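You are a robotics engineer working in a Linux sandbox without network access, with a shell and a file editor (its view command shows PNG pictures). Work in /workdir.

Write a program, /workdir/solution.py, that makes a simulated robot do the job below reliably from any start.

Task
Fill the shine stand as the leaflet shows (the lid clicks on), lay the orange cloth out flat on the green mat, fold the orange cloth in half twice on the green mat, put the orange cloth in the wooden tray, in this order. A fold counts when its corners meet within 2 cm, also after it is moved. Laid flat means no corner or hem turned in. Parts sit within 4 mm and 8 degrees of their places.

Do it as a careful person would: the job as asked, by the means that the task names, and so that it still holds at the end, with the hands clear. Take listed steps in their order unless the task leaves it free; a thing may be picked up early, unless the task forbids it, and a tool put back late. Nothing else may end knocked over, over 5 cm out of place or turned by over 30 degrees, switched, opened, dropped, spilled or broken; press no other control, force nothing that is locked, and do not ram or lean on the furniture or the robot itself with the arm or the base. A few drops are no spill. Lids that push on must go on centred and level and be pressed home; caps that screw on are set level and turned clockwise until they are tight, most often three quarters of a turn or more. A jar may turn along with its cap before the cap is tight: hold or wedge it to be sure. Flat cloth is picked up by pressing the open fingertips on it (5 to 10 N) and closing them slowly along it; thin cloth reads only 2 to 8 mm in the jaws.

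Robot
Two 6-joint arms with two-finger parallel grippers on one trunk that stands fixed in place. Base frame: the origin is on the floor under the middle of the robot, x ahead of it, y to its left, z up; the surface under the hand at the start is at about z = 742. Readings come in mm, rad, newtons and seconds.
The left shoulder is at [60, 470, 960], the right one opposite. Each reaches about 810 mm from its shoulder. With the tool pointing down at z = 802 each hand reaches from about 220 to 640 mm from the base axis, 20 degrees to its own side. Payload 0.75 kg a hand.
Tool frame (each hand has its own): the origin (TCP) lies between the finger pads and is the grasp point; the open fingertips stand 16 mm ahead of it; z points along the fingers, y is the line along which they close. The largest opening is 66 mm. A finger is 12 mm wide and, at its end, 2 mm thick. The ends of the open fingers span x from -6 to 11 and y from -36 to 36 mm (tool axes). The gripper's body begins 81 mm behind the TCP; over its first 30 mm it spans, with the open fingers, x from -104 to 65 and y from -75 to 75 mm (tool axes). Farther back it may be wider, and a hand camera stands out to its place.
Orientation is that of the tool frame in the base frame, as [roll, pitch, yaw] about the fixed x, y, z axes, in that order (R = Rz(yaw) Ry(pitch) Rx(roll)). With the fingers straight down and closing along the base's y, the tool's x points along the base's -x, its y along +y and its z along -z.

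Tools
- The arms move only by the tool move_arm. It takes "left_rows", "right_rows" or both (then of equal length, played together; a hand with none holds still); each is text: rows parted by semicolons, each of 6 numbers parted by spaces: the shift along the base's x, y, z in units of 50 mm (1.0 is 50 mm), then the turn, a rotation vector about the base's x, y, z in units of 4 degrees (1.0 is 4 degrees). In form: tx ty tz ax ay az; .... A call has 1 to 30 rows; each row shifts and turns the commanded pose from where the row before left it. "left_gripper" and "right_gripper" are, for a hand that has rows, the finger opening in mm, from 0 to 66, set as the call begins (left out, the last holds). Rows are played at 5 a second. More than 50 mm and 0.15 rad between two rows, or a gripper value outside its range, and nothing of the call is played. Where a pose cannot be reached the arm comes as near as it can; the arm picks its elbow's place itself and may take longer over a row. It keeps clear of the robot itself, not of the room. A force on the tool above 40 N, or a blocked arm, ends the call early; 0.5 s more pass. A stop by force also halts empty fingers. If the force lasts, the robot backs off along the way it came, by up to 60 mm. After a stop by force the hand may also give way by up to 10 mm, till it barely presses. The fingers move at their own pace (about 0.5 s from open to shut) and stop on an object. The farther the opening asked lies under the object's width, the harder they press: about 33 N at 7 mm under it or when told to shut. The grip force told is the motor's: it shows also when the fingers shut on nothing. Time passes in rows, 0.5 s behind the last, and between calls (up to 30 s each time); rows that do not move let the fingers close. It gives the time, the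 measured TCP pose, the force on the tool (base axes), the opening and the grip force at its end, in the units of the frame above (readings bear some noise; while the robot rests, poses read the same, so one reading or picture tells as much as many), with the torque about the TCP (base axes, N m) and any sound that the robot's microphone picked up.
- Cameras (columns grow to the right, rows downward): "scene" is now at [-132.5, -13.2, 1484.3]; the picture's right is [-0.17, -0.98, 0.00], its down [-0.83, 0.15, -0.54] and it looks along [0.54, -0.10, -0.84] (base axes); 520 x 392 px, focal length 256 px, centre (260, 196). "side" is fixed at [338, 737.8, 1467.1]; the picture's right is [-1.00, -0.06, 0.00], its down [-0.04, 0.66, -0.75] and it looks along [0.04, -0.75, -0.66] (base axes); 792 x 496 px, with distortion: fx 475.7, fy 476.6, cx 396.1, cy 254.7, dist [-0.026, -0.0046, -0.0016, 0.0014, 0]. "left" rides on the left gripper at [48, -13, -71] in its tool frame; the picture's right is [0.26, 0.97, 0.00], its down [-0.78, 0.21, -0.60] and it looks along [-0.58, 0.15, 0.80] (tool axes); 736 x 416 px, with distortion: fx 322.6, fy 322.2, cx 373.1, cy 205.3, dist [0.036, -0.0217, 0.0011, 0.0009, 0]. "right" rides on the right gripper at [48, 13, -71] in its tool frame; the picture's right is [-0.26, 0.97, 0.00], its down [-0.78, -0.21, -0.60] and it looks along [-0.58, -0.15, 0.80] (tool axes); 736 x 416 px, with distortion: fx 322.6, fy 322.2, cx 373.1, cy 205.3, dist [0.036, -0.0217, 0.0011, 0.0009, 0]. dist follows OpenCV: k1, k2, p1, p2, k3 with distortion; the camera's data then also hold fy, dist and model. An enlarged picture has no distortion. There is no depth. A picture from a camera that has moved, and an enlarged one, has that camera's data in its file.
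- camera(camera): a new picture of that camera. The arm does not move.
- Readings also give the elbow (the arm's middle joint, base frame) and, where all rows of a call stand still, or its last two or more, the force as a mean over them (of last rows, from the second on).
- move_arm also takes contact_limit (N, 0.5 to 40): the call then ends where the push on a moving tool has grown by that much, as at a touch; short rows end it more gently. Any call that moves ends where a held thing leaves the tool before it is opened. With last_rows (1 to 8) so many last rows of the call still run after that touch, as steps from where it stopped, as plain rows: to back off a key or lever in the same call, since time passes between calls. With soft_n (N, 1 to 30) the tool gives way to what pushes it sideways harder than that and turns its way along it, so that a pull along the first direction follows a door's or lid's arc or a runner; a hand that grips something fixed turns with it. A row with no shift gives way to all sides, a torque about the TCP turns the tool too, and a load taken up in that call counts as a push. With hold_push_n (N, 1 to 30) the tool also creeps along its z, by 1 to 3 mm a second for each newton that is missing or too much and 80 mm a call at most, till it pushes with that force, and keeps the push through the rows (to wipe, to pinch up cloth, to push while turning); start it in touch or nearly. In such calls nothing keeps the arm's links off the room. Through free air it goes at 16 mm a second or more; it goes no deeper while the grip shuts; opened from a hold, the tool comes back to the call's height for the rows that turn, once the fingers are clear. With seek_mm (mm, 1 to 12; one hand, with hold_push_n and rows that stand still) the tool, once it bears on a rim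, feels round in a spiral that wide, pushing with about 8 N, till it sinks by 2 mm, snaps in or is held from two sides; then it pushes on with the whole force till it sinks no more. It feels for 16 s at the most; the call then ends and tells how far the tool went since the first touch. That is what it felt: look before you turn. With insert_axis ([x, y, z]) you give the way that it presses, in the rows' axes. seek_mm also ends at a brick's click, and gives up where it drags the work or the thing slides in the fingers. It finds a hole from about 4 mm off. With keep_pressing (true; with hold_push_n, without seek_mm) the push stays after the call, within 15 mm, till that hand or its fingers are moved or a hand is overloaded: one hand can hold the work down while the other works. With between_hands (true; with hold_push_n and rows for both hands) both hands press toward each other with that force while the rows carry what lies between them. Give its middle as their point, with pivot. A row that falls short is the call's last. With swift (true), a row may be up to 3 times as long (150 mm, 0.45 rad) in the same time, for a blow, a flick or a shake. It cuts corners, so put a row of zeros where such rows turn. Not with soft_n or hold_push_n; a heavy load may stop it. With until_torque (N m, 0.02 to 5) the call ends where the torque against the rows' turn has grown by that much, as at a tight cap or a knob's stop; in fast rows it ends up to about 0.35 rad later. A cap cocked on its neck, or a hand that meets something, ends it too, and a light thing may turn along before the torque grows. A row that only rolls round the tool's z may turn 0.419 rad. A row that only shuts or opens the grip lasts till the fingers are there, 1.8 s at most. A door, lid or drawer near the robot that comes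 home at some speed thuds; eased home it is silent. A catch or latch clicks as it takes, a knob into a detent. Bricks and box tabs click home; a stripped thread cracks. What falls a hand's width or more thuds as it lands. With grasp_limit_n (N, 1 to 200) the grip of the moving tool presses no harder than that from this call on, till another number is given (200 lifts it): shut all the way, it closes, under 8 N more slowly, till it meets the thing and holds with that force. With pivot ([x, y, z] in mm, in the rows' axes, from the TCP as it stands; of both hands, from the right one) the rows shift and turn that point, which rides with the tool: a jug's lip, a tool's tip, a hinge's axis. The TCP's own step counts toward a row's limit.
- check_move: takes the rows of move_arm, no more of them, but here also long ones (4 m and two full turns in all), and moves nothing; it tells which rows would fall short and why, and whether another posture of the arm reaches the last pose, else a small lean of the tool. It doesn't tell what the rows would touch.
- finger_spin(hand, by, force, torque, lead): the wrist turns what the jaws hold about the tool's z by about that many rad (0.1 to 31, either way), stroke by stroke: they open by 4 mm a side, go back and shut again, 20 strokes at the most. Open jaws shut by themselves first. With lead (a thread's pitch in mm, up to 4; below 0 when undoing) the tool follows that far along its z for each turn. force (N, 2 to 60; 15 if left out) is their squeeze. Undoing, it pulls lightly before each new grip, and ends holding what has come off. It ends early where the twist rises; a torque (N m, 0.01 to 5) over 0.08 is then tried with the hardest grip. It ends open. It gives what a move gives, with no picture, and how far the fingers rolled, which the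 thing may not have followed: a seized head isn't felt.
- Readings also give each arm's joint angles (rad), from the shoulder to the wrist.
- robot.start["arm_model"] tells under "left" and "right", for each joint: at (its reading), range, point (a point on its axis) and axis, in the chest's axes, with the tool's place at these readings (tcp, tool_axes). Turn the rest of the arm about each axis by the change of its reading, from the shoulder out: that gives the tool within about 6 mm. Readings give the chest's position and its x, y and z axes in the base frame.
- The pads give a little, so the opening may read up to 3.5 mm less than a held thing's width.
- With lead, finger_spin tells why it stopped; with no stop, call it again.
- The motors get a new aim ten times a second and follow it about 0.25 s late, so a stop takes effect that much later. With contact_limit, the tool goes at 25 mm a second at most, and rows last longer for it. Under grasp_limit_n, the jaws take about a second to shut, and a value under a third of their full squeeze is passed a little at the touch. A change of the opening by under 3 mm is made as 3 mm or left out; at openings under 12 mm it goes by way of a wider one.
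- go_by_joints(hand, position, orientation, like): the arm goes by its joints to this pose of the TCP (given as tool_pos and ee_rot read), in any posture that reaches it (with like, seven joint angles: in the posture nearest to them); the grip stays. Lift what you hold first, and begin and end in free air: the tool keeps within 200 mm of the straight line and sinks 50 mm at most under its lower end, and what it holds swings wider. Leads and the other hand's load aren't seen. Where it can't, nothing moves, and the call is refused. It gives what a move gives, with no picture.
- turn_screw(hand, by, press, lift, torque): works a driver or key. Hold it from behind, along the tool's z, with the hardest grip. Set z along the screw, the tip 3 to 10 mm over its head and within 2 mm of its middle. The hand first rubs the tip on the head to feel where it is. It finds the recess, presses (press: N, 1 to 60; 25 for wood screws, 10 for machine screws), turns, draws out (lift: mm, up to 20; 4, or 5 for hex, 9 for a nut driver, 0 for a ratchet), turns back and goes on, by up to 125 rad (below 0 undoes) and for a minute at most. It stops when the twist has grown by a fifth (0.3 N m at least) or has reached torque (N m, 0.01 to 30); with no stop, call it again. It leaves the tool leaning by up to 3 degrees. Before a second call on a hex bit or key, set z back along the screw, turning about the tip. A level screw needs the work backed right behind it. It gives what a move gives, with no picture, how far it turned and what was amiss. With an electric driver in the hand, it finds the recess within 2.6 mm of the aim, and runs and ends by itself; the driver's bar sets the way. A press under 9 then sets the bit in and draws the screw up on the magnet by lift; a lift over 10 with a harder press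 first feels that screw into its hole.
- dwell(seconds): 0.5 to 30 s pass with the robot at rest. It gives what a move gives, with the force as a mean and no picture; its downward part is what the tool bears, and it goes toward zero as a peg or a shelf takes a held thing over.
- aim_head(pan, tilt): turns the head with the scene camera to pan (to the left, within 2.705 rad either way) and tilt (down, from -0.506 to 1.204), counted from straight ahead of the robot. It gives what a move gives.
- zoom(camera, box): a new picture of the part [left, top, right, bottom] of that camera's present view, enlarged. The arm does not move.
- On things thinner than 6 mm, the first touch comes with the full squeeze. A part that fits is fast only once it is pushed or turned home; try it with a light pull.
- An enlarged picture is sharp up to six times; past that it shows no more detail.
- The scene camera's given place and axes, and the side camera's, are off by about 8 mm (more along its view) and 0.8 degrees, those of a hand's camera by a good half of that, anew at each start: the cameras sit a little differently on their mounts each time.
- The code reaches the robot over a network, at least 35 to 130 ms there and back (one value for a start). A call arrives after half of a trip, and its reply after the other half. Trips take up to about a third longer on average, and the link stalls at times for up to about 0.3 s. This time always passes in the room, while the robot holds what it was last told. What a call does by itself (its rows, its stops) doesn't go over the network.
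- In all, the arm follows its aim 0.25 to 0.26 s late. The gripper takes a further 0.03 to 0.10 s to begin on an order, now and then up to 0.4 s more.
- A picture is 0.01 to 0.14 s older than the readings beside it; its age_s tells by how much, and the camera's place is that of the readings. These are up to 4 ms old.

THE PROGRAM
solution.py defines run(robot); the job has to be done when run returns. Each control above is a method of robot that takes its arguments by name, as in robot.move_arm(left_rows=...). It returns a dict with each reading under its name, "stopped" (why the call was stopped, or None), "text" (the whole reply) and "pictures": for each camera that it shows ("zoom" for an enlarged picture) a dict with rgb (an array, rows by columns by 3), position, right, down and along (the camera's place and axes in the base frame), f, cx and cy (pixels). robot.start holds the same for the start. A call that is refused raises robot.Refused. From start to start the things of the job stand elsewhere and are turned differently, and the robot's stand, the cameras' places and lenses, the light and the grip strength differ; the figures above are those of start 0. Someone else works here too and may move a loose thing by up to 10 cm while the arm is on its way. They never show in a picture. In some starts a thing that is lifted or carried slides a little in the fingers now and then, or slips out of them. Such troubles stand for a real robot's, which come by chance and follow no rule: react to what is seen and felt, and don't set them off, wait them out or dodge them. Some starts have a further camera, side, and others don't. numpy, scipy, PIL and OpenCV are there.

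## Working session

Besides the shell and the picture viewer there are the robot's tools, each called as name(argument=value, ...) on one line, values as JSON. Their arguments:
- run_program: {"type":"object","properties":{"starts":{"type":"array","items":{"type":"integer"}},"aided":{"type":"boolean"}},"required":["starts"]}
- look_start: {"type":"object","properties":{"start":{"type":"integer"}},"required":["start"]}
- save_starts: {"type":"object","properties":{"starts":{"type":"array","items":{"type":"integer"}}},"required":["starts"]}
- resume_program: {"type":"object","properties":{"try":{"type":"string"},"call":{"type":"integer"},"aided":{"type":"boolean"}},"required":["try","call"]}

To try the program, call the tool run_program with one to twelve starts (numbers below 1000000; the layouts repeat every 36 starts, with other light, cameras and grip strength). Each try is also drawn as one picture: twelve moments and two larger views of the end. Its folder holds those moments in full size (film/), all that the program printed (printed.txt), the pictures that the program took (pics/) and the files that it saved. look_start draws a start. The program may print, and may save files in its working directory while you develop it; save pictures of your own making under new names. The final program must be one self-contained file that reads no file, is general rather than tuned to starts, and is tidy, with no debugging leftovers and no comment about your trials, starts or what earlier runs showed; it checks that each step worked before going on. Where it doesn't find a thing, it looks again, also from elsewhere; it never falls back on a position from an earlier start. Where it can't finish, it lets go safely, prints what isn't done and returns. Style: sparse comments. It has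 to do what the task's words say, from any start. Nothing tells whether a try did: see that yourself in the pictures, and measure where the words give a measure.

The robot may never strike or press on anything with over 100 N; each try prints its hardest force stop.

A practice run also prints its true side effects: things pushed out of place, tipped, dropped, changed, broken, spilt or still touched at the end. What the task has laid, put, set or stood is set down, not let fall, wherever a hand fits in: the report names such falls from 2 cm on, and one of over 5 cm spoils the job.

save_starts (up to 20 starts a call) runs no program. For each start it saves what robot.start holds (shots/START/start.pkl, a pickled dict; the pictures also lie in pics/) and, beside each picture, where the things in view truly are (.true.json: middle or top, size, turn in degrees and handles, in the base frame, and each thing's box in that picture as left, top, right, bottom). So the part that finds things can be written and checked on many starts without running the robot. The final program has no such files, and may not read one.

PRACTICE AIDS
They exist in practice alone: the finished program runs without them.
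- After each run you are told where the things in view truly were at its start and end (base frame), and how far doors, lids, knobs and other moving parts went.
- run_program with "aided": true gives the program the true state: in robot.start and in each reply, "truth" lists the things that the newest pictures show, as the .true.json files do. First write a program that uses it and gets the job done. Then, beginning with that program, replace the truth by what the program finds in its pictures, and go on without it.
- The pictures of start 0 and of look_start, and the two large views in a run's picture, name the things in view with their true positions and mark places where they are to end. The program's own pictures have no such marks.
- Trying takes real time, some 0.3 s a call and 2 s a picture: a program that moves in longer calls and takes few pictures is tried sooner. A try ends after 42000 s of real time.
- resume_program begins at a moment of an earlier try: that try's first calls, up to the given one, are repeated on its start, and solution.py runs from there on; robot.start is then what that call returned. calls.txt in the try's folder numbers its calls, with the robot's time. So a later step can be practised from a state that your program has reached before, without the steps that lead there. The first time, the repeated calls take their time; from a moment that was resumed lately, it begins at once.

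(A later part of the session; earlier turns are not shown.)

run_program(starts=[44,152,260,296,332,48,264,300,336,372,43,41], aided=true)

```text
start 44: the program ran to its end; ended at 459 s after 317 calls; force stops 0; side effects: none; picture: runs/095_start44/film.png
truly, at the start (base frame, mm): small wax tin middle [295.0, 96.0, 754.0], turned 152.0 degrees; white lotion bottle middle [288.0, 283.0, 775.0], turned -95.0 degrees; red shine brush middle [386.0, 135.0, 755.0], turned 112.0 degrees; dauber middle [405.0, 230.0, 797.0], turned -90.0 degrees; blue tin lid middle [295.0, 210.0, 745.0], turned -87.0 degrees; orange cloth middle [543.0, -167.0, 753.0], its own corners [[643.0, -81.0, 744.0], [688.0, -232.0, 743.0], [471.0, -297.0, 743.0], [381.0, -54.0, 743.0]], 52% lying open; green mat top [495.0, -200.0, 742.0], turned -90.0 degrees; wooden tray top [465.0, -550.0, 745.0], turned -90.0 degrees; steel shank middle [355.0, 350.0, 762.0], turned 0.0 degrees; cork filler middle [460.0, 350.0, 762.0], turned 0.0 degrees; pale heel lift middle [355.0, 441.0, 763.0], turned -90.0 degrees; wooden tray middle [465.0, -550.0, 753.0], turned -90.0 degrees; dark heel lift middle [460.0, 441.0, 763.0], turned -90.0 degrees
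truly, at the end (base frame, mm): small wax tin middle [495.0, 176.0, 762.0], turned -176.0 degrees; white lotion bottle middle [495.0, 81.0, 783.0], turned -125.0 degrees; red shine brush middle [555.0, 151.0, 763.0], turned 90.0 degrees; dauber middle [556.0, 59.0, 801.0], turned -105.0 degrees; blue tin lid middle [495.0, 176.0, 774.0], turned -177.0 degrees; orange cloth middle [458.0, -543.0, 750.0], its own corners [[547.0, -472.0, 756.0], [540.0, -475.0, 746.0], [549.0, -476.0, 746.0], [537.0, -473.0, 751.0]], 25% lying open; green mat top [495.0, -200.0, 742.0], turned -90.0 degrees; wooden tray top [465.0, -550.0, 745.0], turned -90.0 degrees; pale heel lift middle [355.0, 441.0, 763.0], turned -90.0 degrees; dark heel lift middle [355.0, 536.0, 763.0], turned -90.0 degrees; steel shank middle [355.0, 350.0, 762.0], turned 0.0 degrees; dark heel lift middle [460.0, 441.0, 763.0], turned -90.0 degrees; pale heel lift middle [460.0, 536.0, 763.0], turned -90.0 degrees; wooden tray middle [465.0, -550.0, 753.0], turned -90.0 degrees; cork filler middle [460.0, 350.0, 762.0], turned 0.0 degrees; steel toe plate middle [566.0, 438.0, 761.0], turned -90.0 degrees
The job is done.

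start 152: the program ran to its end; ended at 486 s after 324 calls; force stops 0; side effects: none; picture: runs/095_start152/film.png
truly, at the start (base frame, mm): small wax tin middle [295.0, 96.0, 754.0], turned 152.0 degrees; white lotion bottle middle [288.0, 283.0, 775.0], turned -95.0 degrees; red shine brush middle [386.0, 135.0, 755.0], turned 112.0 degrees; dauber middle [405.0, 230.0, 797.0], turned -90.0 degrees; blue tin lid middle [295.0, 211.0, 745.0], turned -87.0 degrees; orange cloth middle [543.0, -166.0, 753.0], its own corners [[643.0, -80.0, 744.0], [688.0, -232.0, 743.0], [471.0, -297.0, 743.0], [381.0, -54.0, 743.0]], 52% lying open; green mat top [495.0, -200.0, 742.0], turned -90.0 degrees; wooden tray top [465.0, -550.0, 745.0], turned -90.0 degrees; steel shank middle [355.0, 350.0, 762.0], turned 0.0 degrees; cork filler middle [460.0, 350.0, 762.0], turned 0.0 degrees; pale heel lift middle [355.0, 441.0, 763.0], turned -90.0 degrees
truly, at the end (base frame, mm): small wax tin middle [495.0, 176.0, 762.0], turned -173.0 degrees; white lotion bottle middle [497.0, 79.0, 783.0], turned -125.0 degrees; red shine brush middle [555.0, 151.0, 763.0], turned 90.0 degrees; dauber middle [556.0, 60.0, 801.0], turned -105.0 degrees; blue tin lid middle [495.0, 176.0, 774.0], turned -177.0 degrees; orange cloth middle [462.0, -542.0, 750.0], its own corners [[552.0, -467.0, 750.0], [542.0, -469.0, 746.0], [544.0, -471.0, 747.0], [542.0, -474.0, 749.0]], 25% lying open; green mat top [495.0, -200.0, 742.0], turned -90.0 degrees; wooden tray top [465.0, -550.0, 745.0], turned -90.0 degrees; pale heel lift middle [355.0, 441.0, 763.0], turned -90.0 degrees; dark heel lift middle [355.0, 536.0, 763.0], turned -90.0 degrees; steel shank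 middle [355.0, 350.0, 762.0], turned 0.0 degrees; dark heel lift middle [460.0, 441.0, 763.0], turned -90.0 degrees; pale heel lift middle [460.0, 536.0, 763.0], turned -90.0 degrees; cork filler middle [460.0, 350.0, 762.0], turned 0.0 degrees; wooden tray middle [465.0, -550.0, 753.0], turned -90.0 degrees; steel toe plate middle [566.0, 438.0, 761.0], turned -90.0 degrees
The job is done.

start 260: the program ran to its end; ended at 507 s after 343 calls; force stops 0; side effects: none; picture: runs/095_start260/film.png
truly, at the start (base frame, mm): small wax tin middle [295.0, 96.0, 754.0], turned 152.0 degrees; white lotion bottle middle [288.0, 283.0, 775.0], turned -95.0 degrees; red shine brush middle [386.0, 135.0, 755.0], turned 112.0 degrees; dauber middle [405.0, 230.0, 797.0], turned -90.0 degrees; blue tin lid middle [295.0, 210.0, 745.0], turned -87.0 degrees; orange cloth middle [543.0, -167.0, 753.0], its own corners [[643.0, -81.0, 744.0], [688.0, -232.0, 743.0], [471.0, -297.0, 743.0], [381.0, -54.0, 743.0]], 52% lying open; green mat top [495.0, -200.0, 742.0], turned -90.0 degrees; wooden tray top [465.0, -550.0, 745.0], turned -90.0 degrees; steel shank middle [355.0, 350.0, 762.0], turned 0.0 degrees; cork filler middle [460.0, 350.0, 762.0], turned 0.0 degrees; pale heel lift middle [355.0, 441.0, 763.0], turned -90.0 degrees; dark heel lift middle [460.0, 441.0, 763.0], turned -90.0 degrees
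truly, at the end (base frame, mm): small wax tin middle [495.0, 176.0, 762.0], turned 180.0 degrees; white lotion bottle middle [495.0, 81.0, 783.0], turned -125.0 degrees; red shine brush middle [556.0, 151.0, 763.0], turned 90.0 degrees; dauber middle [556.0, 59.0, 801.0], turned -106.0 degrees; blue tin lid middle [495.0, 176.0, 774.0], turned 153.0 degrees; orange cloth middle [460.0, -545.0, 750.0], its own corners [[552.0, -473.0, 754.0], [540.0, -478.0, 746.0], [546.0, -479.0, 746.0], [533.0, -465.0, 747.0]], 26% lying open; green mat top [495.0, -200.0, 742.0], turned -90.0 degrees; wooden tray top [465.0, -550.0, 745.0], turned -90.0 degrees; pale heel lift middle [355.0, 441.0, 763.0], turned -90.0 degrees; dark heel lift middle [355.0, 536.0, 763.0], turned -90.0 degrees; steel shank middle [355.0, 350.0, 762.0], turned 0.0 degrees; dark heel lift middle [460.0, 441.0, 763.0], turned -90.0 degrees; pale heel lift middle [460.0, 536.0, 763.0], turned -90.0 degrees; cork filler middle [460.0, 350.0, 762.0], turned 0.0 degrees; wooden tray middle [465.0, -550.0, 753.0], turned -90.0 degrees; steel toe plate middle [566.0, 438.0, 761.0], turned -90.0 degrees
The job is done.

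start 296: the program ran to its end; ended at 496 s after 345 calls; force stops 0; side effects: none; picture: runs/095_start296/film.png
truly, at the start (base frame, mm): small wax tin middle [295.0, 96.0, 754.0], turned 152.0 degrees; white lotion bottle middle [288.0, 283.0, 775.0], turned -95.0 degrees; red shine brush middle [386.0, 135.0, 755.0], turned 112.0 degrees; dauber middle [405.0, 230.0, 797.0], turned -90.0 degrees; blue tin lid middle [295.0, 211.0, 745.0], turned -87.0 degrees; orange cloth middle [543.0, -166.0, 753.0], its own corners [[643.0, -80.0, 744.0], [688.0, -232.0, 743.0], [471.0, -297.0, 743.0], [381.0, -54.0, 743.0]], 52% lying open; green mat top [495.0, -200.0, 742.0], turned -90.0 degrees; wooden tray top [465.0, -550.0, 745.0], turned -90.0 degrees; steel shank middle [355.0, 350.0, 762.0], turned 0.0 degrees; wooden tray middle [465.0, -550.0, 753.0], turned -90.0 degrees
truly, at the end (base frame, mm): small wax tin middle [495.0, 176.0, 762.0], turned -172.0 degrees; white lotion bottle middle [495.0, 81.0, 783.0], turned -124.0 degrees; red shine brush middle [556.0, 151.0, 763.0], turned 91.0 degrees; dauber middle [556.0, 59.0, 801.0], turned -105.0 degrees; blue tin lid middle [495.0, 176.0, 774.0], turned -177.0 degrees; orange cloth middle [463.0, -545.0, 750.0], its own corners [[551.0, -476.0, 756.0], [548.0, -478.0, 746.0], [552.0, -479.0, 746.0], [541.0, -479.0, 751.0]], 26% lying open; green mat top [495.0, -200.0, 742.0], turned -90.0 degrees; wooden tray top [465.0, -550.0, 745.0], turned -90.0 degrees; pale heel lift middle [355.0, 441.0, 763.0], turned -90.0 degrees; dark heel lift middle [355.0, 536.0, 763.0], turned -90.0 degrees; steel shank middle [355.0, 350.0, 762.0], turned 0.0 degrees; dark heel lift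 middle [460.0, 441.0, 763.0], turned -90.0 degrees; pale heel lift middle [460.0, 536.0, 763.0], turned -90.0 degrees; cork filler middle [460.0, 350.0, 762.0], turned 0.0 degrees; wooden tray middle [465.0, -550.0, 753.0], turned -90.0 degrees; steel toe plate middle [566.0, 438.0, 761.0], turned -90.0 degrees
The job is done.

start 332: the program ran to its end; ended at 465 s after 313 calls; force stops 0; side effects: none; picture: runs/095_start332/film.png
truly, at the start (base frame, mm): small wax tin middle [295.0, 96.0, 754.0], turned 152.0 degrees; white lotion bottle middle [288.0, 283.0, 775.0], turned -95.0 degrees; red shine brush middle [386.0, 135.0, 755.0], turned 112.0 degrees; dauber middle [405.0, 230.0, 797.0], turned -90.0 degrees; blue tin lid middle [295.0, 210.0, 745.0], turned -87.0 degrees; orange cloth middle [543.0, -167.0, 753.0], its own corners [[643.0, -81.0, 744.0], [688.0, -232.0, 743.0], [471.0, -297.0, 743.0], [381.0, -54.0, 743.0]], 52% lying open; green mat top [495.0, -200.0, 742.0], turned -90.0 degrees; wooden tray top [465.0, -550.0, 745.0], turned -90.0 degrees; steel shank middle [355.0, 350.0, 762.0], turned 0.0 degrees; cork filler middle [460.0, 350.0, 762.0], turned 0.0 degrees
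truly, at the end (base frame, mm): white lotion bottle middle [496.0, 80.0, 783.0], turned -123.0 degrees; red shine brush middle [555.0, 150.0, 763.0], turned 90.0 degrees; dauber middle [556.0, 59.0, 801.0], turned -105.0 degrees; blue tin lid middle [495.0, 176.0, 774.0], turned -177.0 degrees; orange cloth middle [459.0, -545.0, 750.0], its own corners [[548.0, -472.0, 753.0], [543.0, -478.0, 746.0], [548.0, -477.0, 747.0], [537.0, -476.0, 750.0]], 26% lying open; green mat top [495.0, -200.0, 742.0], turned -90.0 degrees; wooden tray top [465.0, -550.0, 745.0], turned -90.0 degrees; pale heel lift middle [355.0, 441.0, 763.0], turned -90.0 degrees; dark heel lift middle [355.0, 536.0, 763.0], turned -90.0 degrees; steel shank middle [355.0, 350.0, 762.0], turned 0.0 degrees; dark heel lift middle [460.0, 441.0, 763.0], turned -90.0 degrees; pale heel lift middle [460.0, 536.0, 763.0], turned -90.0 degrees; wooden tray middle [465.0, -550.0, 753.0], turned -90.0 degrees; cork filler middle [460.0, 350.0, 762.0], turned 0.0 degrees; steel toe plate middle [566.0, 438.0, 761.0], turned -90.0 degrees; ribbed top piece middle [565.0, 536.0, 763.0], turned -90.0 degrees
The job is done.

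start 48: the program ran to its end; ended at 465 s after 316 calls; force stops 0; side effects: none; picture: runs/095_start48/film.png
truly, at the start (base frame, mm): small wax tin middle [349.0, 92.0, 754.0], turned -71.0 degrees; white lotion bottle middle [372.0, 274.0, 775.0], turned 178.0 degrees; red shine brush middle [445.0, 120.0, 755.0], turned -109.0 degrees; dauber middle [455.0, 230.0, 797.0], turned -90.0 degrees; blue tin lid middle [451.0, 293.0, 745.0], turned 69.0 degrees; orange cloth middle [505.0, -187.0, 753.0], its own corners [[593.0, -87.0, 744.0], [657.0, -232.0, 743.0], [455.0, -328.0, 743.0], [330.0, -95.0, 743.0]], 52% lying open; green mat top [545.0, -200.0, 742.0], turned -90.0 degrees; wooden tray top [515.0, -550.0, 745.0], turned -90.0 degrees; steel shank middle [405.0, 350.0, 762.0], turned 0.0 degrees; cork filler middle [510.0, 350.0, 762.0], turned 0.0 degrees; pale heel lift middle [405.0, 441.0, 763.0], turned -90.0 degrees
truly, at the end (base frame, mm): small wax tin middle [545.0, 176.0, 762.0], turned -54.0 degrees; white lotion bottle middle [546.0, 81.0, 783.0], turned 134.0 degrees; red shine brush middle [605.0, 151.0, 763.0], turned 90.0 degrees; dauber middle [606.0, 59.0, 801.0], turned -74.0 degrees; blue tin lid middle [545.0, 176.0, 774.0], turned 145.0 degrees; orange cloth middle [509.0, -540.0, 750.0], its own corners [[603.0, -471.0, 752.0], [590.0, -470.0, 746.0], [596.0, -473.0, 747.0], [592.0, -474.0, 749.0]], 25% lying open; green mat top [545.0, -200.0, 742.0], turned -90.0 degrees; wooden tray top [515.0, -550.0, 745.0], turned -90.0 degrees; pale heel lift middle [405.0, 441.0, 763.0], turned -90.0 degrees; dark heel lift middle [405.0, 536.0, 763.0], turned -90.0 degrees; steel shank middle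 [405.0, 350.0, 762.0], turned 0.0 degrees; dark heel lift middle [510.0, 441.0, 763.0], turned -90.0 degrees; pale heel lift middle [510.0, 536.0, 763.0], turned -90.0 degrees; cork filler middle [510.0, 350.0, 762.0], turned 0.0 degrees; wooden tray middle [515.0, -550.0, 753.0], turned -90.0 degrees; steel toe plate middle [616.0, 439.0, 761.0], turned -90.0 degrees
The job is done.

start 264: the program ran to its end; ended at 495 s after 318 calls; force stops 0; side effects: none; picture: runs/095_start264/film.png
truly, at the start (base frame, mm): small wax tin middle [349.0, 92.0, 754.0], turned -71.0 degrees; white lotion bottle middle [372.0, 274.0, 775.0], turned 178.0 degrees; red shine brush middle [445.0, 120.0, 755.0], turned -109.0 degrees; dauber middle [455.0, 230.0, 797.0], turned -90.0 degrees; blue tin lid middle [451.0, 293.0, 745.0], turned 69.0 degrees; orange cloth middle [505.0, -187.0, 753.0], its own corners [[593.0, -87.0, 744.0], [657.0, -232.0, 743.0], [455.0, -328.0, 743.0], [330.0, -96.0, 743.0]], 52% lying open; green mat top [545.0, -200.0, 742.0], turned -90.0 degrees; wooden tray top [515.0, -550.0, 745.0], turned -90.0 degrees; steel shank middle [405.0, 350.0, 762.0], turned 0.0 degrees; cork filler middle [510.0, 350.0, 762.0], turned 0.0 degrees; pale heel lift middle [405.0, 441.0, 763.0], turned -90.0 degrees; dark heel lift middle [510.0, 441.0, 763.0], turned -90.0 degrees
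truly, at the end (base frame, mm): small wax tin middle [545.0, 175.0, 762.0], turned -54.0 degrees; white lotion bottle middle [545.0, 81.0, 783.0], turned 133.0 degrees; red shine brush middle [605.0, 151.0, 763.0], turned 90.0 degrees; dauber middle [607.0, 59.0, 801.0], turned -74.0 degrees; blue tin lid middle [545.0, 175.0, 774.0], turned 144.0 degrees; orange cloth middle [510.0, -539.0, 750.0], its own corners [[598.0, -465.0, 754.0], [594.0, -470.0, 746.0], [599.0, -473.0, 746.0], [587.0, -469.0, 751.0]], 26% lying open; green mat top [545.0, -200.0, 742.0], turned -90.0 degrees; wooden tray top [515.0, -550.0, 745.0], turned -90.0 degrees; pale heel lift middle [405.0, 441.0, 763.0], turned -90.0 degrees; dark heel lift middle [405.0, 536.0, 763.0], turned -90.0 degrees; steel shank middle [405.0, 350.0, 762.0], turned 0.0 degrees; dark heel lift middle [510.0, 441.0, 763.0], turned -90.0 degrees; pale heel lift middle [510.0, 536.0, 763.0], turned -90.0 degrees; cork filler middle [510.0, 350.0, 762.0], turned 0.0 degrees; wooden tray middle [515.0, -550.0, 753.0], turned -90.0 degrees; steel toe plate middle [616.0, 438.0, 761.0], turned -90.0 degrees
The job is done.

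start 300: the program ran to its end; ended at 573 s after 372 calls; force stops 0; side effects: none; picture: runs/095_start300/film.png
truly, at the start (base frame, mm): small wax tin middle [349.0, 92.0, 754.0], turned -71.0 degrees; white lotion bottle middle [372.0, 274.0, 775.0], turned 178.0 degrees; red shine brush middle [445.0, 120.0, 755.0], turned -109.0 degrees; dauber middle [455.0, 230.0, 797.0], turned -90.0 degrees; blue tin lid middle [451.0, 293.0, 745.0], turned 69.0 degrees; orange cloth middle [505.0, -187.0, 753.0], its own corners [[593.0, -87.0, 744.0], [657.0, -232.0, 743.0], [455.0, -328.0, 743.0], [330.0, -96.0, 743.0]], 52% lying open; green mat top [545.0, -200.0, 742.0], turned -90.0 degrees; wooden tray top [515.0, -550.0, 745.0], turned -90.0 degrees; steel shank middle [405.0, 350.0, 762.0], turned 0.0 degrees; cork filler middle [510.0, 350.0, 762.0], turned 0.0 degrees; pale heel lift middle [405.0, 441.0, 763.0], turned -90.0 degrees; dark heel lift middle [510.0, 441.0, 763.0], turned -90.0 degrees
truly, at the end (base frame, mm): small wax tin middle [545.0, 175.0, 762.0], turned -56.0 degrees; white lotion bottle middle [545.0, 81.0, 783.0], turned -167.0 degrees; red shine brush middle [606.0, 150.0, 763.0], turned 90.0 degrees; dauber middle [606.0, 60.0, 801.0], turned -76.0 degrees; blue tin lid middle [545.0, 175.0, 774.0], turned 143.0 degrees; orange cloth middle [504.0, -541.0, 750.0], its own corners [[592.0, -471.0, 756.0], [588.0, -473.0, 746.0], [595.0, -473.0, 746.0], [578.0, -470.0, 752.0]], 27% lying open; green mat top [545.0, -200.0, 742.0], turned -90.0 degrees; wooden tray top [515.0, -550.0, 745.0], turned -90.0 degrees; pale heel lift middle [405.0, 441.0, 763.0], turned -90.0 degrees; dark heel lift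 middle [405.0, 536.0, 763.0], turned -90.0 degrees; steel shank middle [405.0, 350.0, 762.0], turned 0.0 degrees; dark heel lift middle [510.0, 441.0, 763.0], turned -90.0 degrees; pale heel lift middle [510.0, 536.0, 763.0], turned -90.0 degrees; wooden tray middle [515.0, -550.0, 753.0], turned -90.0 degrees; cork filler middle [510.0, 350.0, 762.0], turned 0.0 degrees; steel toe plate middle [616.0, 438.0, 761.0], turned -90.0 degrees
Laying the cloth out again: the cloth does not lie flat
The job is done.

start 336: the program ran to its end; ended at 479 s after 315 calls; force stops 0; side effects: none; picture: runs/095_start336/film.png
truly, at the start (base frame, mm): small wax tin middle [349.0, 92.0, 754.0], turned -71.0 degrees; white lotion bottle middle [372.0, 274.0, 775.0], turned 178.0 degrees; red shine brush middle [445.0, 120.0, 755.0], turned -109.0 degrees; dauber middle [455.0, 230.0, 797.0], turned -90.0 degrees; blue tin lid middle [451.0, 293.0, 745.0], turned 69.0 degrees; orange cloth middle [505.0, -187.0, 753.0], its own corners [[593.0, -87.0, 744.0], [657.0, -232.0, 743.0], [455.0, -328.0, 743.0], [330.0, -95.0, 743.0]], 52% lying open; green mat top [545.0, -200.0, 742.0], turned -90.0 degrees; wooden tray top [515.0, -550.0, 745.0], turned -90.0 degrees; steel shank middle [405.0, 350.0, 762.0], turned 0.0 degrees; cork filler middle [510.0, 350.0, 762.0], turned 0.0 degrees; pale heel lift middle [405.0, 441.0, 763.0], turned -90.0 degrees
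truly, at the end (base frame, mm): small wax tin middle [546.0, 176.0, 762.0], turned -56.0 degrees; white lotion bottle middle [545.0, 81.0, 783.0], turned 132.0 degrees; red shine brush middle [606.0, 150.0, 763.0], turned 89.0 degrees; dauber middle [607.0, 59.0, 801.0], turned -76.0 degrees; blue tin lid middle [546.0, 176.0, 774.0], turned 143.0 degrees; orange cloth middle [513.0, -542.0, 750.0], its own corners [[603.0, -468.0, 750.0], [595.0, -472.0, 746.0], [599.0, -473.0, 747.0], [591.0, -472.0, 749.0]], 26% lying open; green mat top [545.0, -200.0, 742.0], turned -90.0 degrees; wooden tray top [515.0, -550.0, 745.0], turned -90.0 degrees; pale heel lift middle [405.0, 441.0, 763.0], turned -90.0 degrees; dark heel lift middle [405.0, 536.0, 763.0], turned -90.0 degrees; steel shank middle [405.0, 350.0, 762.0], turned 0.0 degrees; dark heel lift middle [510.0, 441.0, 763.0], turned -90.0 degrees; pale heel lift middle [510.0, 536.0, 763.0], turned -90.0 degrees; wooden tray middle [515.0, -550.0, 753.0], turned -90.0 degrees; cork filler middle [510.0, 350.0, 762.0], turned 0.0 degrees; steel toe plate middle [616.0, 439.0, 761.0], turned -90.0 degrees
The job is done.

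start 372: the program ran to its end; ended at 481 s after 313 calls; force stops 0; side effects: none; picture: runs/095_start372/film.png
truly, at the start (base frame, mm): small wax tin middle [349.0, 92.0, 754.0], turned -71.0 degrees; white lotion bottle middle [372.0, 274.0, 775.0], turned 178.0 degrees; red shine brush middle [445.0, 120.0, 755.0], turned -109.0 degrees; dauber middle [455.0, 230.0, 797.0], turned -90.0 degrees; blue tin lid middle [451.0, 293.0, 745.0], turned 69.0 degrees; orange cloth middle [505.0, -187.0, 753.0], its own corners [[593.0, -87.0, 744.0], [657.0, -232.0, 743.0], [455.0, -328.0, 743.0], [330.0, -95.0, 743.0]], 52% lying open; green mat top [545.0, -200.0, 742.0], turned -90.0 degrees; wooden tray top [515.0, -550.0, 745.0], turned -90.0 degrees; steel shank middle [405.0, 350.0, 762.0], turned 0.0 degrees
truly, at the end (base frame, mm): small wax tin middle [545.0, 176.0, 762.0], turned -55.0 degrees; white lotion bottle middle [545.0, 81.0, 783.0], turned 133.0 degrees; red shine brush middle [607.0, 150.0, 763.0], turned 90.0 degrees; dauber middle [605.0, 59.0, 801.0], turned -75.0 degrees; blue tin lid middle [545.0, 176.0, 774.0], turned 142.0 degrees; orange cloth middle [512.0, -545.0, 750.0], its own corners [[595.0, -467.0, 753.0], [588.0, -475.0, 746.0], [595.0, -478.0, 746.0], [586.0, -474.0, 752.0]], 26% lying open; green mat top [545.0, -200.0, 742.0], turned -90.0 degrees; wooden tray top [515.0, -550.0, 745.0], turned -90.0 degrees; pale heel lift middle [405.0, 441.0, 763.0], turned -90.0 degrees; dark heel lift middle [405.0, 536.0, 763.0], turned -90.0 degrees; steel shank middle [405.0, 350.0, 762.0], turned 0.0 degrees; dark heel lift middle [510.0, 441.0, 763.0], turned -90.0 degrees; pale heel lift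 middle [510.0, 536.0, 763.0], turned -90.0 degrees; cork filler middle [510.0, 350.0, 762.0], turned 0.0 degrees; wooden tray middle [515.0, -550.0, 753.0], turned -90.0 degrees; steel toe plate middle [616.0, 439.0, 761.0], turned -90.0 degrees
The job is done.

start 43: the program ran to its end; ended at 465 s after 316 calls; force stops 0; side effects: none; picture: runs/095_start43/film.png
truly, at the start (base frame, mm): small wax tin middle [250.0, 124.0, 754.0], turned -81.0 degrees; white lotion bottle middle [274.0, 306.0, 775.0], turned 52.0 degrees; red shine brush middle [348.0, 125.0, 755.0], turned 99.0 degrees; dauber middle [355.0, 280.0, 797.0], turned -90.0 degrees; blue tin lid middle [246.0, 223.0, 745.0], turned 100.0 degrees; orange cloth middle [448.0, -109.0, 753.0], its own corners [[516.0, 4.0, 744.0], [603.0, -128.0, 743.0], [424.0, -259.0, 743.0], [261.0, -54.0, 743.0]], 51% lying open; green mat top [445.0, -150.0, 742.0], turned -90.0 degrees; wooden tray top [415.0, -500.0, 745.0], turned -90.0 degrees; steel shank middle [305.0, 400.0, 762.0], turned 0.0 degrees; cork filler middle [410.0, 400.0, 762.0], turned 0.0 degrees; pale heel lift middle [305.0, 491.0, 763.0], turned -90.0 degrees; dark heel lift middle [410.0, 491.0, 763.0], turned -90.0 degrees
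truly, at the end (base frame, mm): white lotion bottle middle [446.0, 131.0, 783.0], turned 37.0 degrees; red shine brush middle [507.0, 201.0, 763.0], turned 90.0 degrees; dauber middle [506.0, 109.0, 801.0], turned -106.0 degrees; blue tin lid middle [447.0, 225.0, 774.0], turned 146.0 degrees; orange cloth middle [414.0, -493.0, 750.0], its own corners [[506.0, -425.0, 754.0], [502.0, -424.0, 746.0], [504.0, -425.0, 747.0], [490.0, -425.0, 752.0]], 25% lying open; green mat top [445.0, -150.0, 742.0], turned -90.0 degrees; wooden tray top [415.0, -500.0, 745.0], turned -90.0 degrees; pale heel lift middle [305.0, 491.0, 763.0], turned -90.0 degrees; steel shank middle [305.0, 400.0, 762.0], turned 0.0 degrees; dark heel lift middle [305.0, 586.0, 763.0], turned -90.0 degrees; dark heel lift middle [410.0, 491.0, 763.0], turned -90.0 degrees; cork filler middle [410.0, 400.0, 762.0], turned 0.0 degrees; wooden tray middle [415.0, -500.0, 753.0], turned -90.0 degrees; pale heel lift middle [410.0, 586.0, 763.0], turned -90.0 degrees; steel toe plate middle [516.0, 488.0, 761.0], turned -90.0 degrees; ribbed top piece middle [515.0, 586.0, 763.0], turned -90.0 degrees
The job is done.

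start 41: the program ran to its end; ended at 447 s after 310 calls; force stops 0; side effects: none; picture: runs/095_start41/film.png
truly, at the start (base frame, mm): small wax tin middle [346.0, 110.0, 754.0], turned 154.0 degrees; white lotion bottle middle [350.0, 238.0, 775.0], turned -147.0 degrees; red shine brush middle [446.0, 107.0, 756.0], turned 115.0 degrees; dauber middle [455.0, 280.0, 797.0], turned -90.0 degrees; blue tin lid middle [590.0, 302.0, 745.0], turned -35.0 degrees; orange cloth middle [527.0, -128.0, 753.0], its own corners [[588.0, -10.0, 744.0], [685.0, -136.0, 743.0], [512.0, -275.0, 743.0], [336.0, -83.0, 743.0]], 51% lying open; green mat top [545.0, -150.0, 742.0], turned -90.0 degrees; wooden tray top [515.0, -500.0, 745.0], turned -90.0 degrees; steel shank middle [405.0, 400.0, 762.0], turned 0.0 degrees; cork filler middle [510.0, 400.0, 762.0], turned 0.0 degrees; wooden tray middle [515.0, -500.0, 753.0], turned -90.0 degrees; pale heel lift middle [405.0, 491.0, 763.0], turned -90.0 degrees
truly, at the end (base frame, mm): small wax tin middle [545.0, 226.0, 762.0], turned -172.0 degrees; white lotion bottle middle [545.0, 131.0, 783.0], turned -130.0 degrees; red shine brush middle [605.0, 201.0, 763.0], turned 90.0 degrees; dauber middle [606.0, 109.0, 801.0], turned -93.0 degrees; blue tin lid middle [545.0, 226.0, 774.0], turned 10.0 degrees; orange cloth middle [509.0, -491.0, 750.0], its own corners [[600.0, -425.0, 754.0], [595.0, -424.0, 746.0], [601.0, -424.0, 746.0], [588.0, -427.0, 752.0]], 25% lying open; green mat top [545.0, -150.0, 742.0], turned -90.0 degrees; wooden tray top [515.0, -500.0, 745.0], turned -90.0 degrees; pale heel lift middle [405.0, 491.0, 763.0], turned -90.0 degrees; steel shank middle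 [405.0, 400.0, 762.0], turned 0.0 degrees; dark heel lift middle [405.0, 586.0, 763.0], turned -90.0 degrees; dark heel lift middle [510.0, 491.0, 763.0], turned -90.0 degrees; cork filler middle [510.0, 400.0, 762.0], turned 0.0 degrees; pale heel lift middle [510.0, 586.0, 763.0], turned -90.0 degrees; wooden tray middle [515.0, -500.0, 753.0], turned -90.0 degrees; steel toe plate middle [616.0, 489.0, 761.0], turned -90.0 degrees
The job is done.
```

```bash
cd /workdir; python3 dev/ab3.py 095; grep -hE "TEXT|SAY|STOPPED" runs/095_*/log.txt | sed -E 's/^(TEXT [a-z]+) [0-9]+/\1/' | cut -c1-150 | sort | uniq -c | sort -rn | head -40; sed -n '/NOTE lay1/,$p' runs/095_start260/log.txt | grep -E "^(TR|NOTE|RESULT|gaps)" | cut -c1-130
```

```text
                         F1 Rx  Ry  Lx  Ly | tray Rx  Ry  Lx  Ly  dx  dy | z | end
495,-200 095_start152       8   3   6   5  |      -2  -2  -7  10   0  -4  |  8  4  5  7  | 12
495,-200 095_start260       8  -3   5   4  |      -1  -6   8  19   9   0  | 12  4  4  5  | 22
545,-200 095_start264       7  -3   4   7  |      -3  -5  -4  11   4   4  | 12  4  4  9  | 14
495,-200 095_start296       6  -2   6   5  |      -1  -4  -3  10   1   4  | 14  4  4  9  | 12
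545,-200 095_start300       3  -9   5   9  |       0  -7   1  14   2   6  | 14  4  4 10  | 18
495,-200 095_start332      10  -2   7   5  |       1  -5  -4  11   3   3  | 11  4  5  8  | 12
545,-200 095_start336       8   0   5   5  |      -1  -4  -4  12   2   0  |  8  4  5  7  | 13
545,-200 095_start372       8  -2   5   7  |      -3  -7  -7   9   6   1  | 11  4  4 10  | 13
545,-150 095_start41        7  -3   6   6  |       0  -6  -2  12  -2   4  | 12  4  4 10  | 15
445,-150 095_start43       10   4   8   8  |      -1  -2   0  16   0   5  | 12  4  5 10  | 16
495,-200 095_start44        8  -6   3   6  |      -1  -9  -1  10   3   2  | 14  4  4  9  | 13
545,-200 095_start48       10   3   9   0  |      -3  -6  -3  11  -1  -4  | 10  4  5  7  | 14
      3 TEXT sing right q4 0.18 span 334 [('fold_again', 409), ('attempt', 170)]
      3 TEXT 82 heard: snap
      2 TEXT sing left q4 1.46 span 622 [('travel', 154), ('take', 172)]
      2 TEXT sing left q4 0.28 span 601 [('spread', 227), ('attempt', 170)]
      2 TEXT sing left q4 0.19 span 593 [('spread', 228), ('attempt', 170)]
      2 TEXT close gap 999 body 142 stand 13
      2 TEXT close gap 59 body 145 stand 14
      2 TEXT 85 heard: snap
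      2 TEXT 83 heard: snap
      2 TEXT 79 heard: snap
      1 TEXT sing right q4 0.18 span 346 [('fold_again', 413), ('attempt', 170)]
      1 TEXT sing right q4 0.18 span 337 [('fold_again', 409), ('attempt', 170)]
      1 TEXT sing right q4 0.18 span 327 [('fold_again', 409), ('attempt', 170)]
      1 TEXT sing right q4 0.17 span 340 [('fold_again', 413), ('attempt', 170)]
      1 TEXT sing right q4 0.17 span 332 [('fold_again', 413), ('attempt', 170)]
      1 TEXT sing right q4 0.17 span 330 [('fold_again', 413), ('attempt', 170)]
      1 TEXT sing right q4 0.16 span 327 [('fold_again', 413), ('attempt', 170)]
      1 TEXT sing right q4 0.16 span 325 [('fold_again', 413), ('attempt', 170)]
      1 TEXT sing right q4 0.16 span 319 [('fold_again', 413), ('attempt', 170)]
      1 TEXT sing left q4 1.46 span 623 [('travel', 154), ('take', 172)]
      1 TEXT sing left q4 1.46 span 621 [('travel', 154), ('take', 172)]
      1 TEXT sing left q4 1.45 span 622 [('travel', 154), ('take', 172)]
      1 TEXT sing left q4 1.04 span 603 [('travel', 154), ('take', 172)]
      1 TEXT sing left q4 0.34 span 602 [('spread', 227), ('attempt', 170)]
      1 TEXT sing left q4 0.32 span 603 [('spread', 227), ('attempt', 170)]
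      1 TEXT sing left q4 0.28 span 600 [('spread', 227), ('attempt', 170)]
      1 TEXT sing left q4 0.26 span 598 [('spread', 228), ('attempt', 170)]
      1 TEXT sing left q4 0.24 span 599 [('spread', 228), ('attempt', 170)]
      1 TEXT sing left q4 0.20 span 593 [('spread', 228), ('attempt', 170)]
      1 TEXT close gap 999 body 162 stand 20
      1 TEXT close gap 999 body 151 stand 13
      1 TEXT close gap 999 body 142 stand 16
      1 TEXT close gap 999 body 136 stand 17
      1 TEXT close gap 999 body 130 stand 17
      1 TEXT close gap 999 body 10 stand 9
      1 TEXT close gap 59 body 113 stand 16
      1 TEXT close gap 21 body 164 stand 18
      1 TEXT close gap 2 body 158 stand 19
      1 TEXT close gap 1 body 155 stand 76
      1 TEXT 81 heard: snap
NOTE lay1 FL,FR,NR,NL [[-54,156,1],[-54,-136,1],[183,-147,150],[185,143,143]] seen [[-55,157],[-54,-135]]
gaps 1 [[-5,1],[-1,-10]]
NOTE fold1 FL,FR,NR,NL [[-198,207,1],[-189,-87,1],[-192,-95,1],[-194,202,3]] seen 
RESULT f1 xy 9 3d 9 [[4, -4, 2], [-2, -8, 0]]
NOTE turn FL,FR,NR,NL [[-128,-71,1],[166,-75,1],[173,-78,1],[-124,-68,3]] seen 
TR l0 [[43,174,1],[-251,173,1],[-259,176,1],[39,171,3]] tip [-5,4,10] lag [2,-1,1] F [-6,9,4] [26.1, 0.0]
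TR l1 [[43,174,1],[-251,173,1],[-259,176,1],[39,171,3]] tip [-4,22,10] lag [0,0,0] F [7,-10,-2] [25.7, 0.0]
TR l2 [[43,173,1],[-250,173,1],[-257,176,1],[39,169,3]] tip [-4,23,13] lag [0,-1,3] F [5,-8,-2] [2.3, 0.0]
TR t0 [[1,1,1],[295,2,1],[302,-1,1],[6,5,3]] tip [46,114,2] lag [1,-1,-1] F [3,1,10] [2.3, 0.0]
TR up [[1,0,1],[297,1,1],[304,-3,1],[5,5,3]] span 142 [-12,7,0]
TR t1 [[0,1,1],[296,1,1],[304,-3,1],[5,6,3]] tip [73,98,26] lag [2,0,1] F [-3,-2,3] [2.3, 65.7]
TR t2 [[10,10,33],[294,1,1],[301,-3,1],[9,23,32]] tip [56,46,34] lag [2,0,0] F [1,2,-4] [2.3, 65.7]
TR t3 [[1,18,15],[293,1,1],[300,-3,1],[2,30,14]] tip [30,49,32] lag [2,-1,1] F [-3,-2,2] [2.3, 65.7]
TR held [22,16] [[22,-2,16],[20,2,10]] 2.3
NOTE held FL,FR,NR,NL [[7,27,28],[291,0,1],[297,-4,1],[9,34,27]] seen 
TR sw1 [[-7,30,58],[270,17,1],[277,15,1],[-3,36,52]]
NOTE apex FL,FR,NR,NL [[-240,-16,128],[-8,-2,1],[-1,-4,1],[-236,-9,125]] seen 
TR drift [-24,-6] [[6,167],[11,163]]
TR low [[10,26,58],[-7,4,1],[-1,0,1],[5,29,51]]
TR set [[0,15,28],[-5,6,1],[0,-1,1],[-6,18,21]] tip [-23,25,14] lag [0,0,0] F [3,0,-3] [22.1, 2.3]
TR out [[6,-1,8],[-6,4,1],[-1,-3,1],[0,6,7]] tip [-23,-2,20] lag [1,0,-1] F [3,1,-3] [22.1, 14.2]
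NOTE fold2 FL,FR,NR,NL [[6,-1,8],[-6,4,1],[-1,-3,1],[0,6,7]] seen 
RESULT f2 xy 13 3d 15 [[6,-1,8],[-6,4,1],[-1,-3,1],[0,6,7]]
NOTE face FL,FR,NR,NL [[50,175,8],[43,162,1],[49,168,1],[38,175,3]] seen 
RESULT face xy 15 3d 16
TR r0 [[88,142,8],[81,129,1],[87,135,1],[76,142,3]] tip [1,1,12] lag [1,0,0] F [-4,-2,4] [0.0, 26.4]
TR r1 [[88,142,8],[81,129,1],[87,135,1],[76,142,3]] tip [-1,26,12] lag [-1,-1,-1] F [-4,-1,2] [0.0, 26.4]
TR r2 [[88,141,8],[81,129,1],[88,135,1],[76,142,3]] tip [-1,26,12] lag [-1,-1,-1] F [-4,-1,2] [0.0, 3.0]
TR tow xy 19 3d 31 [[88,110,28],[78,106,4],[84,106,4],[70,116,30]]
NOTE tray FL,FR,NR,NL [[57,-273,12],[45,-278,4],[51,-279,4],[38,-265,5]] seen 
RESULT stow xy 21 3d 22 [[57,-273,12],[45,-278,4],[51,-279,4],[38,-265,5]]
```

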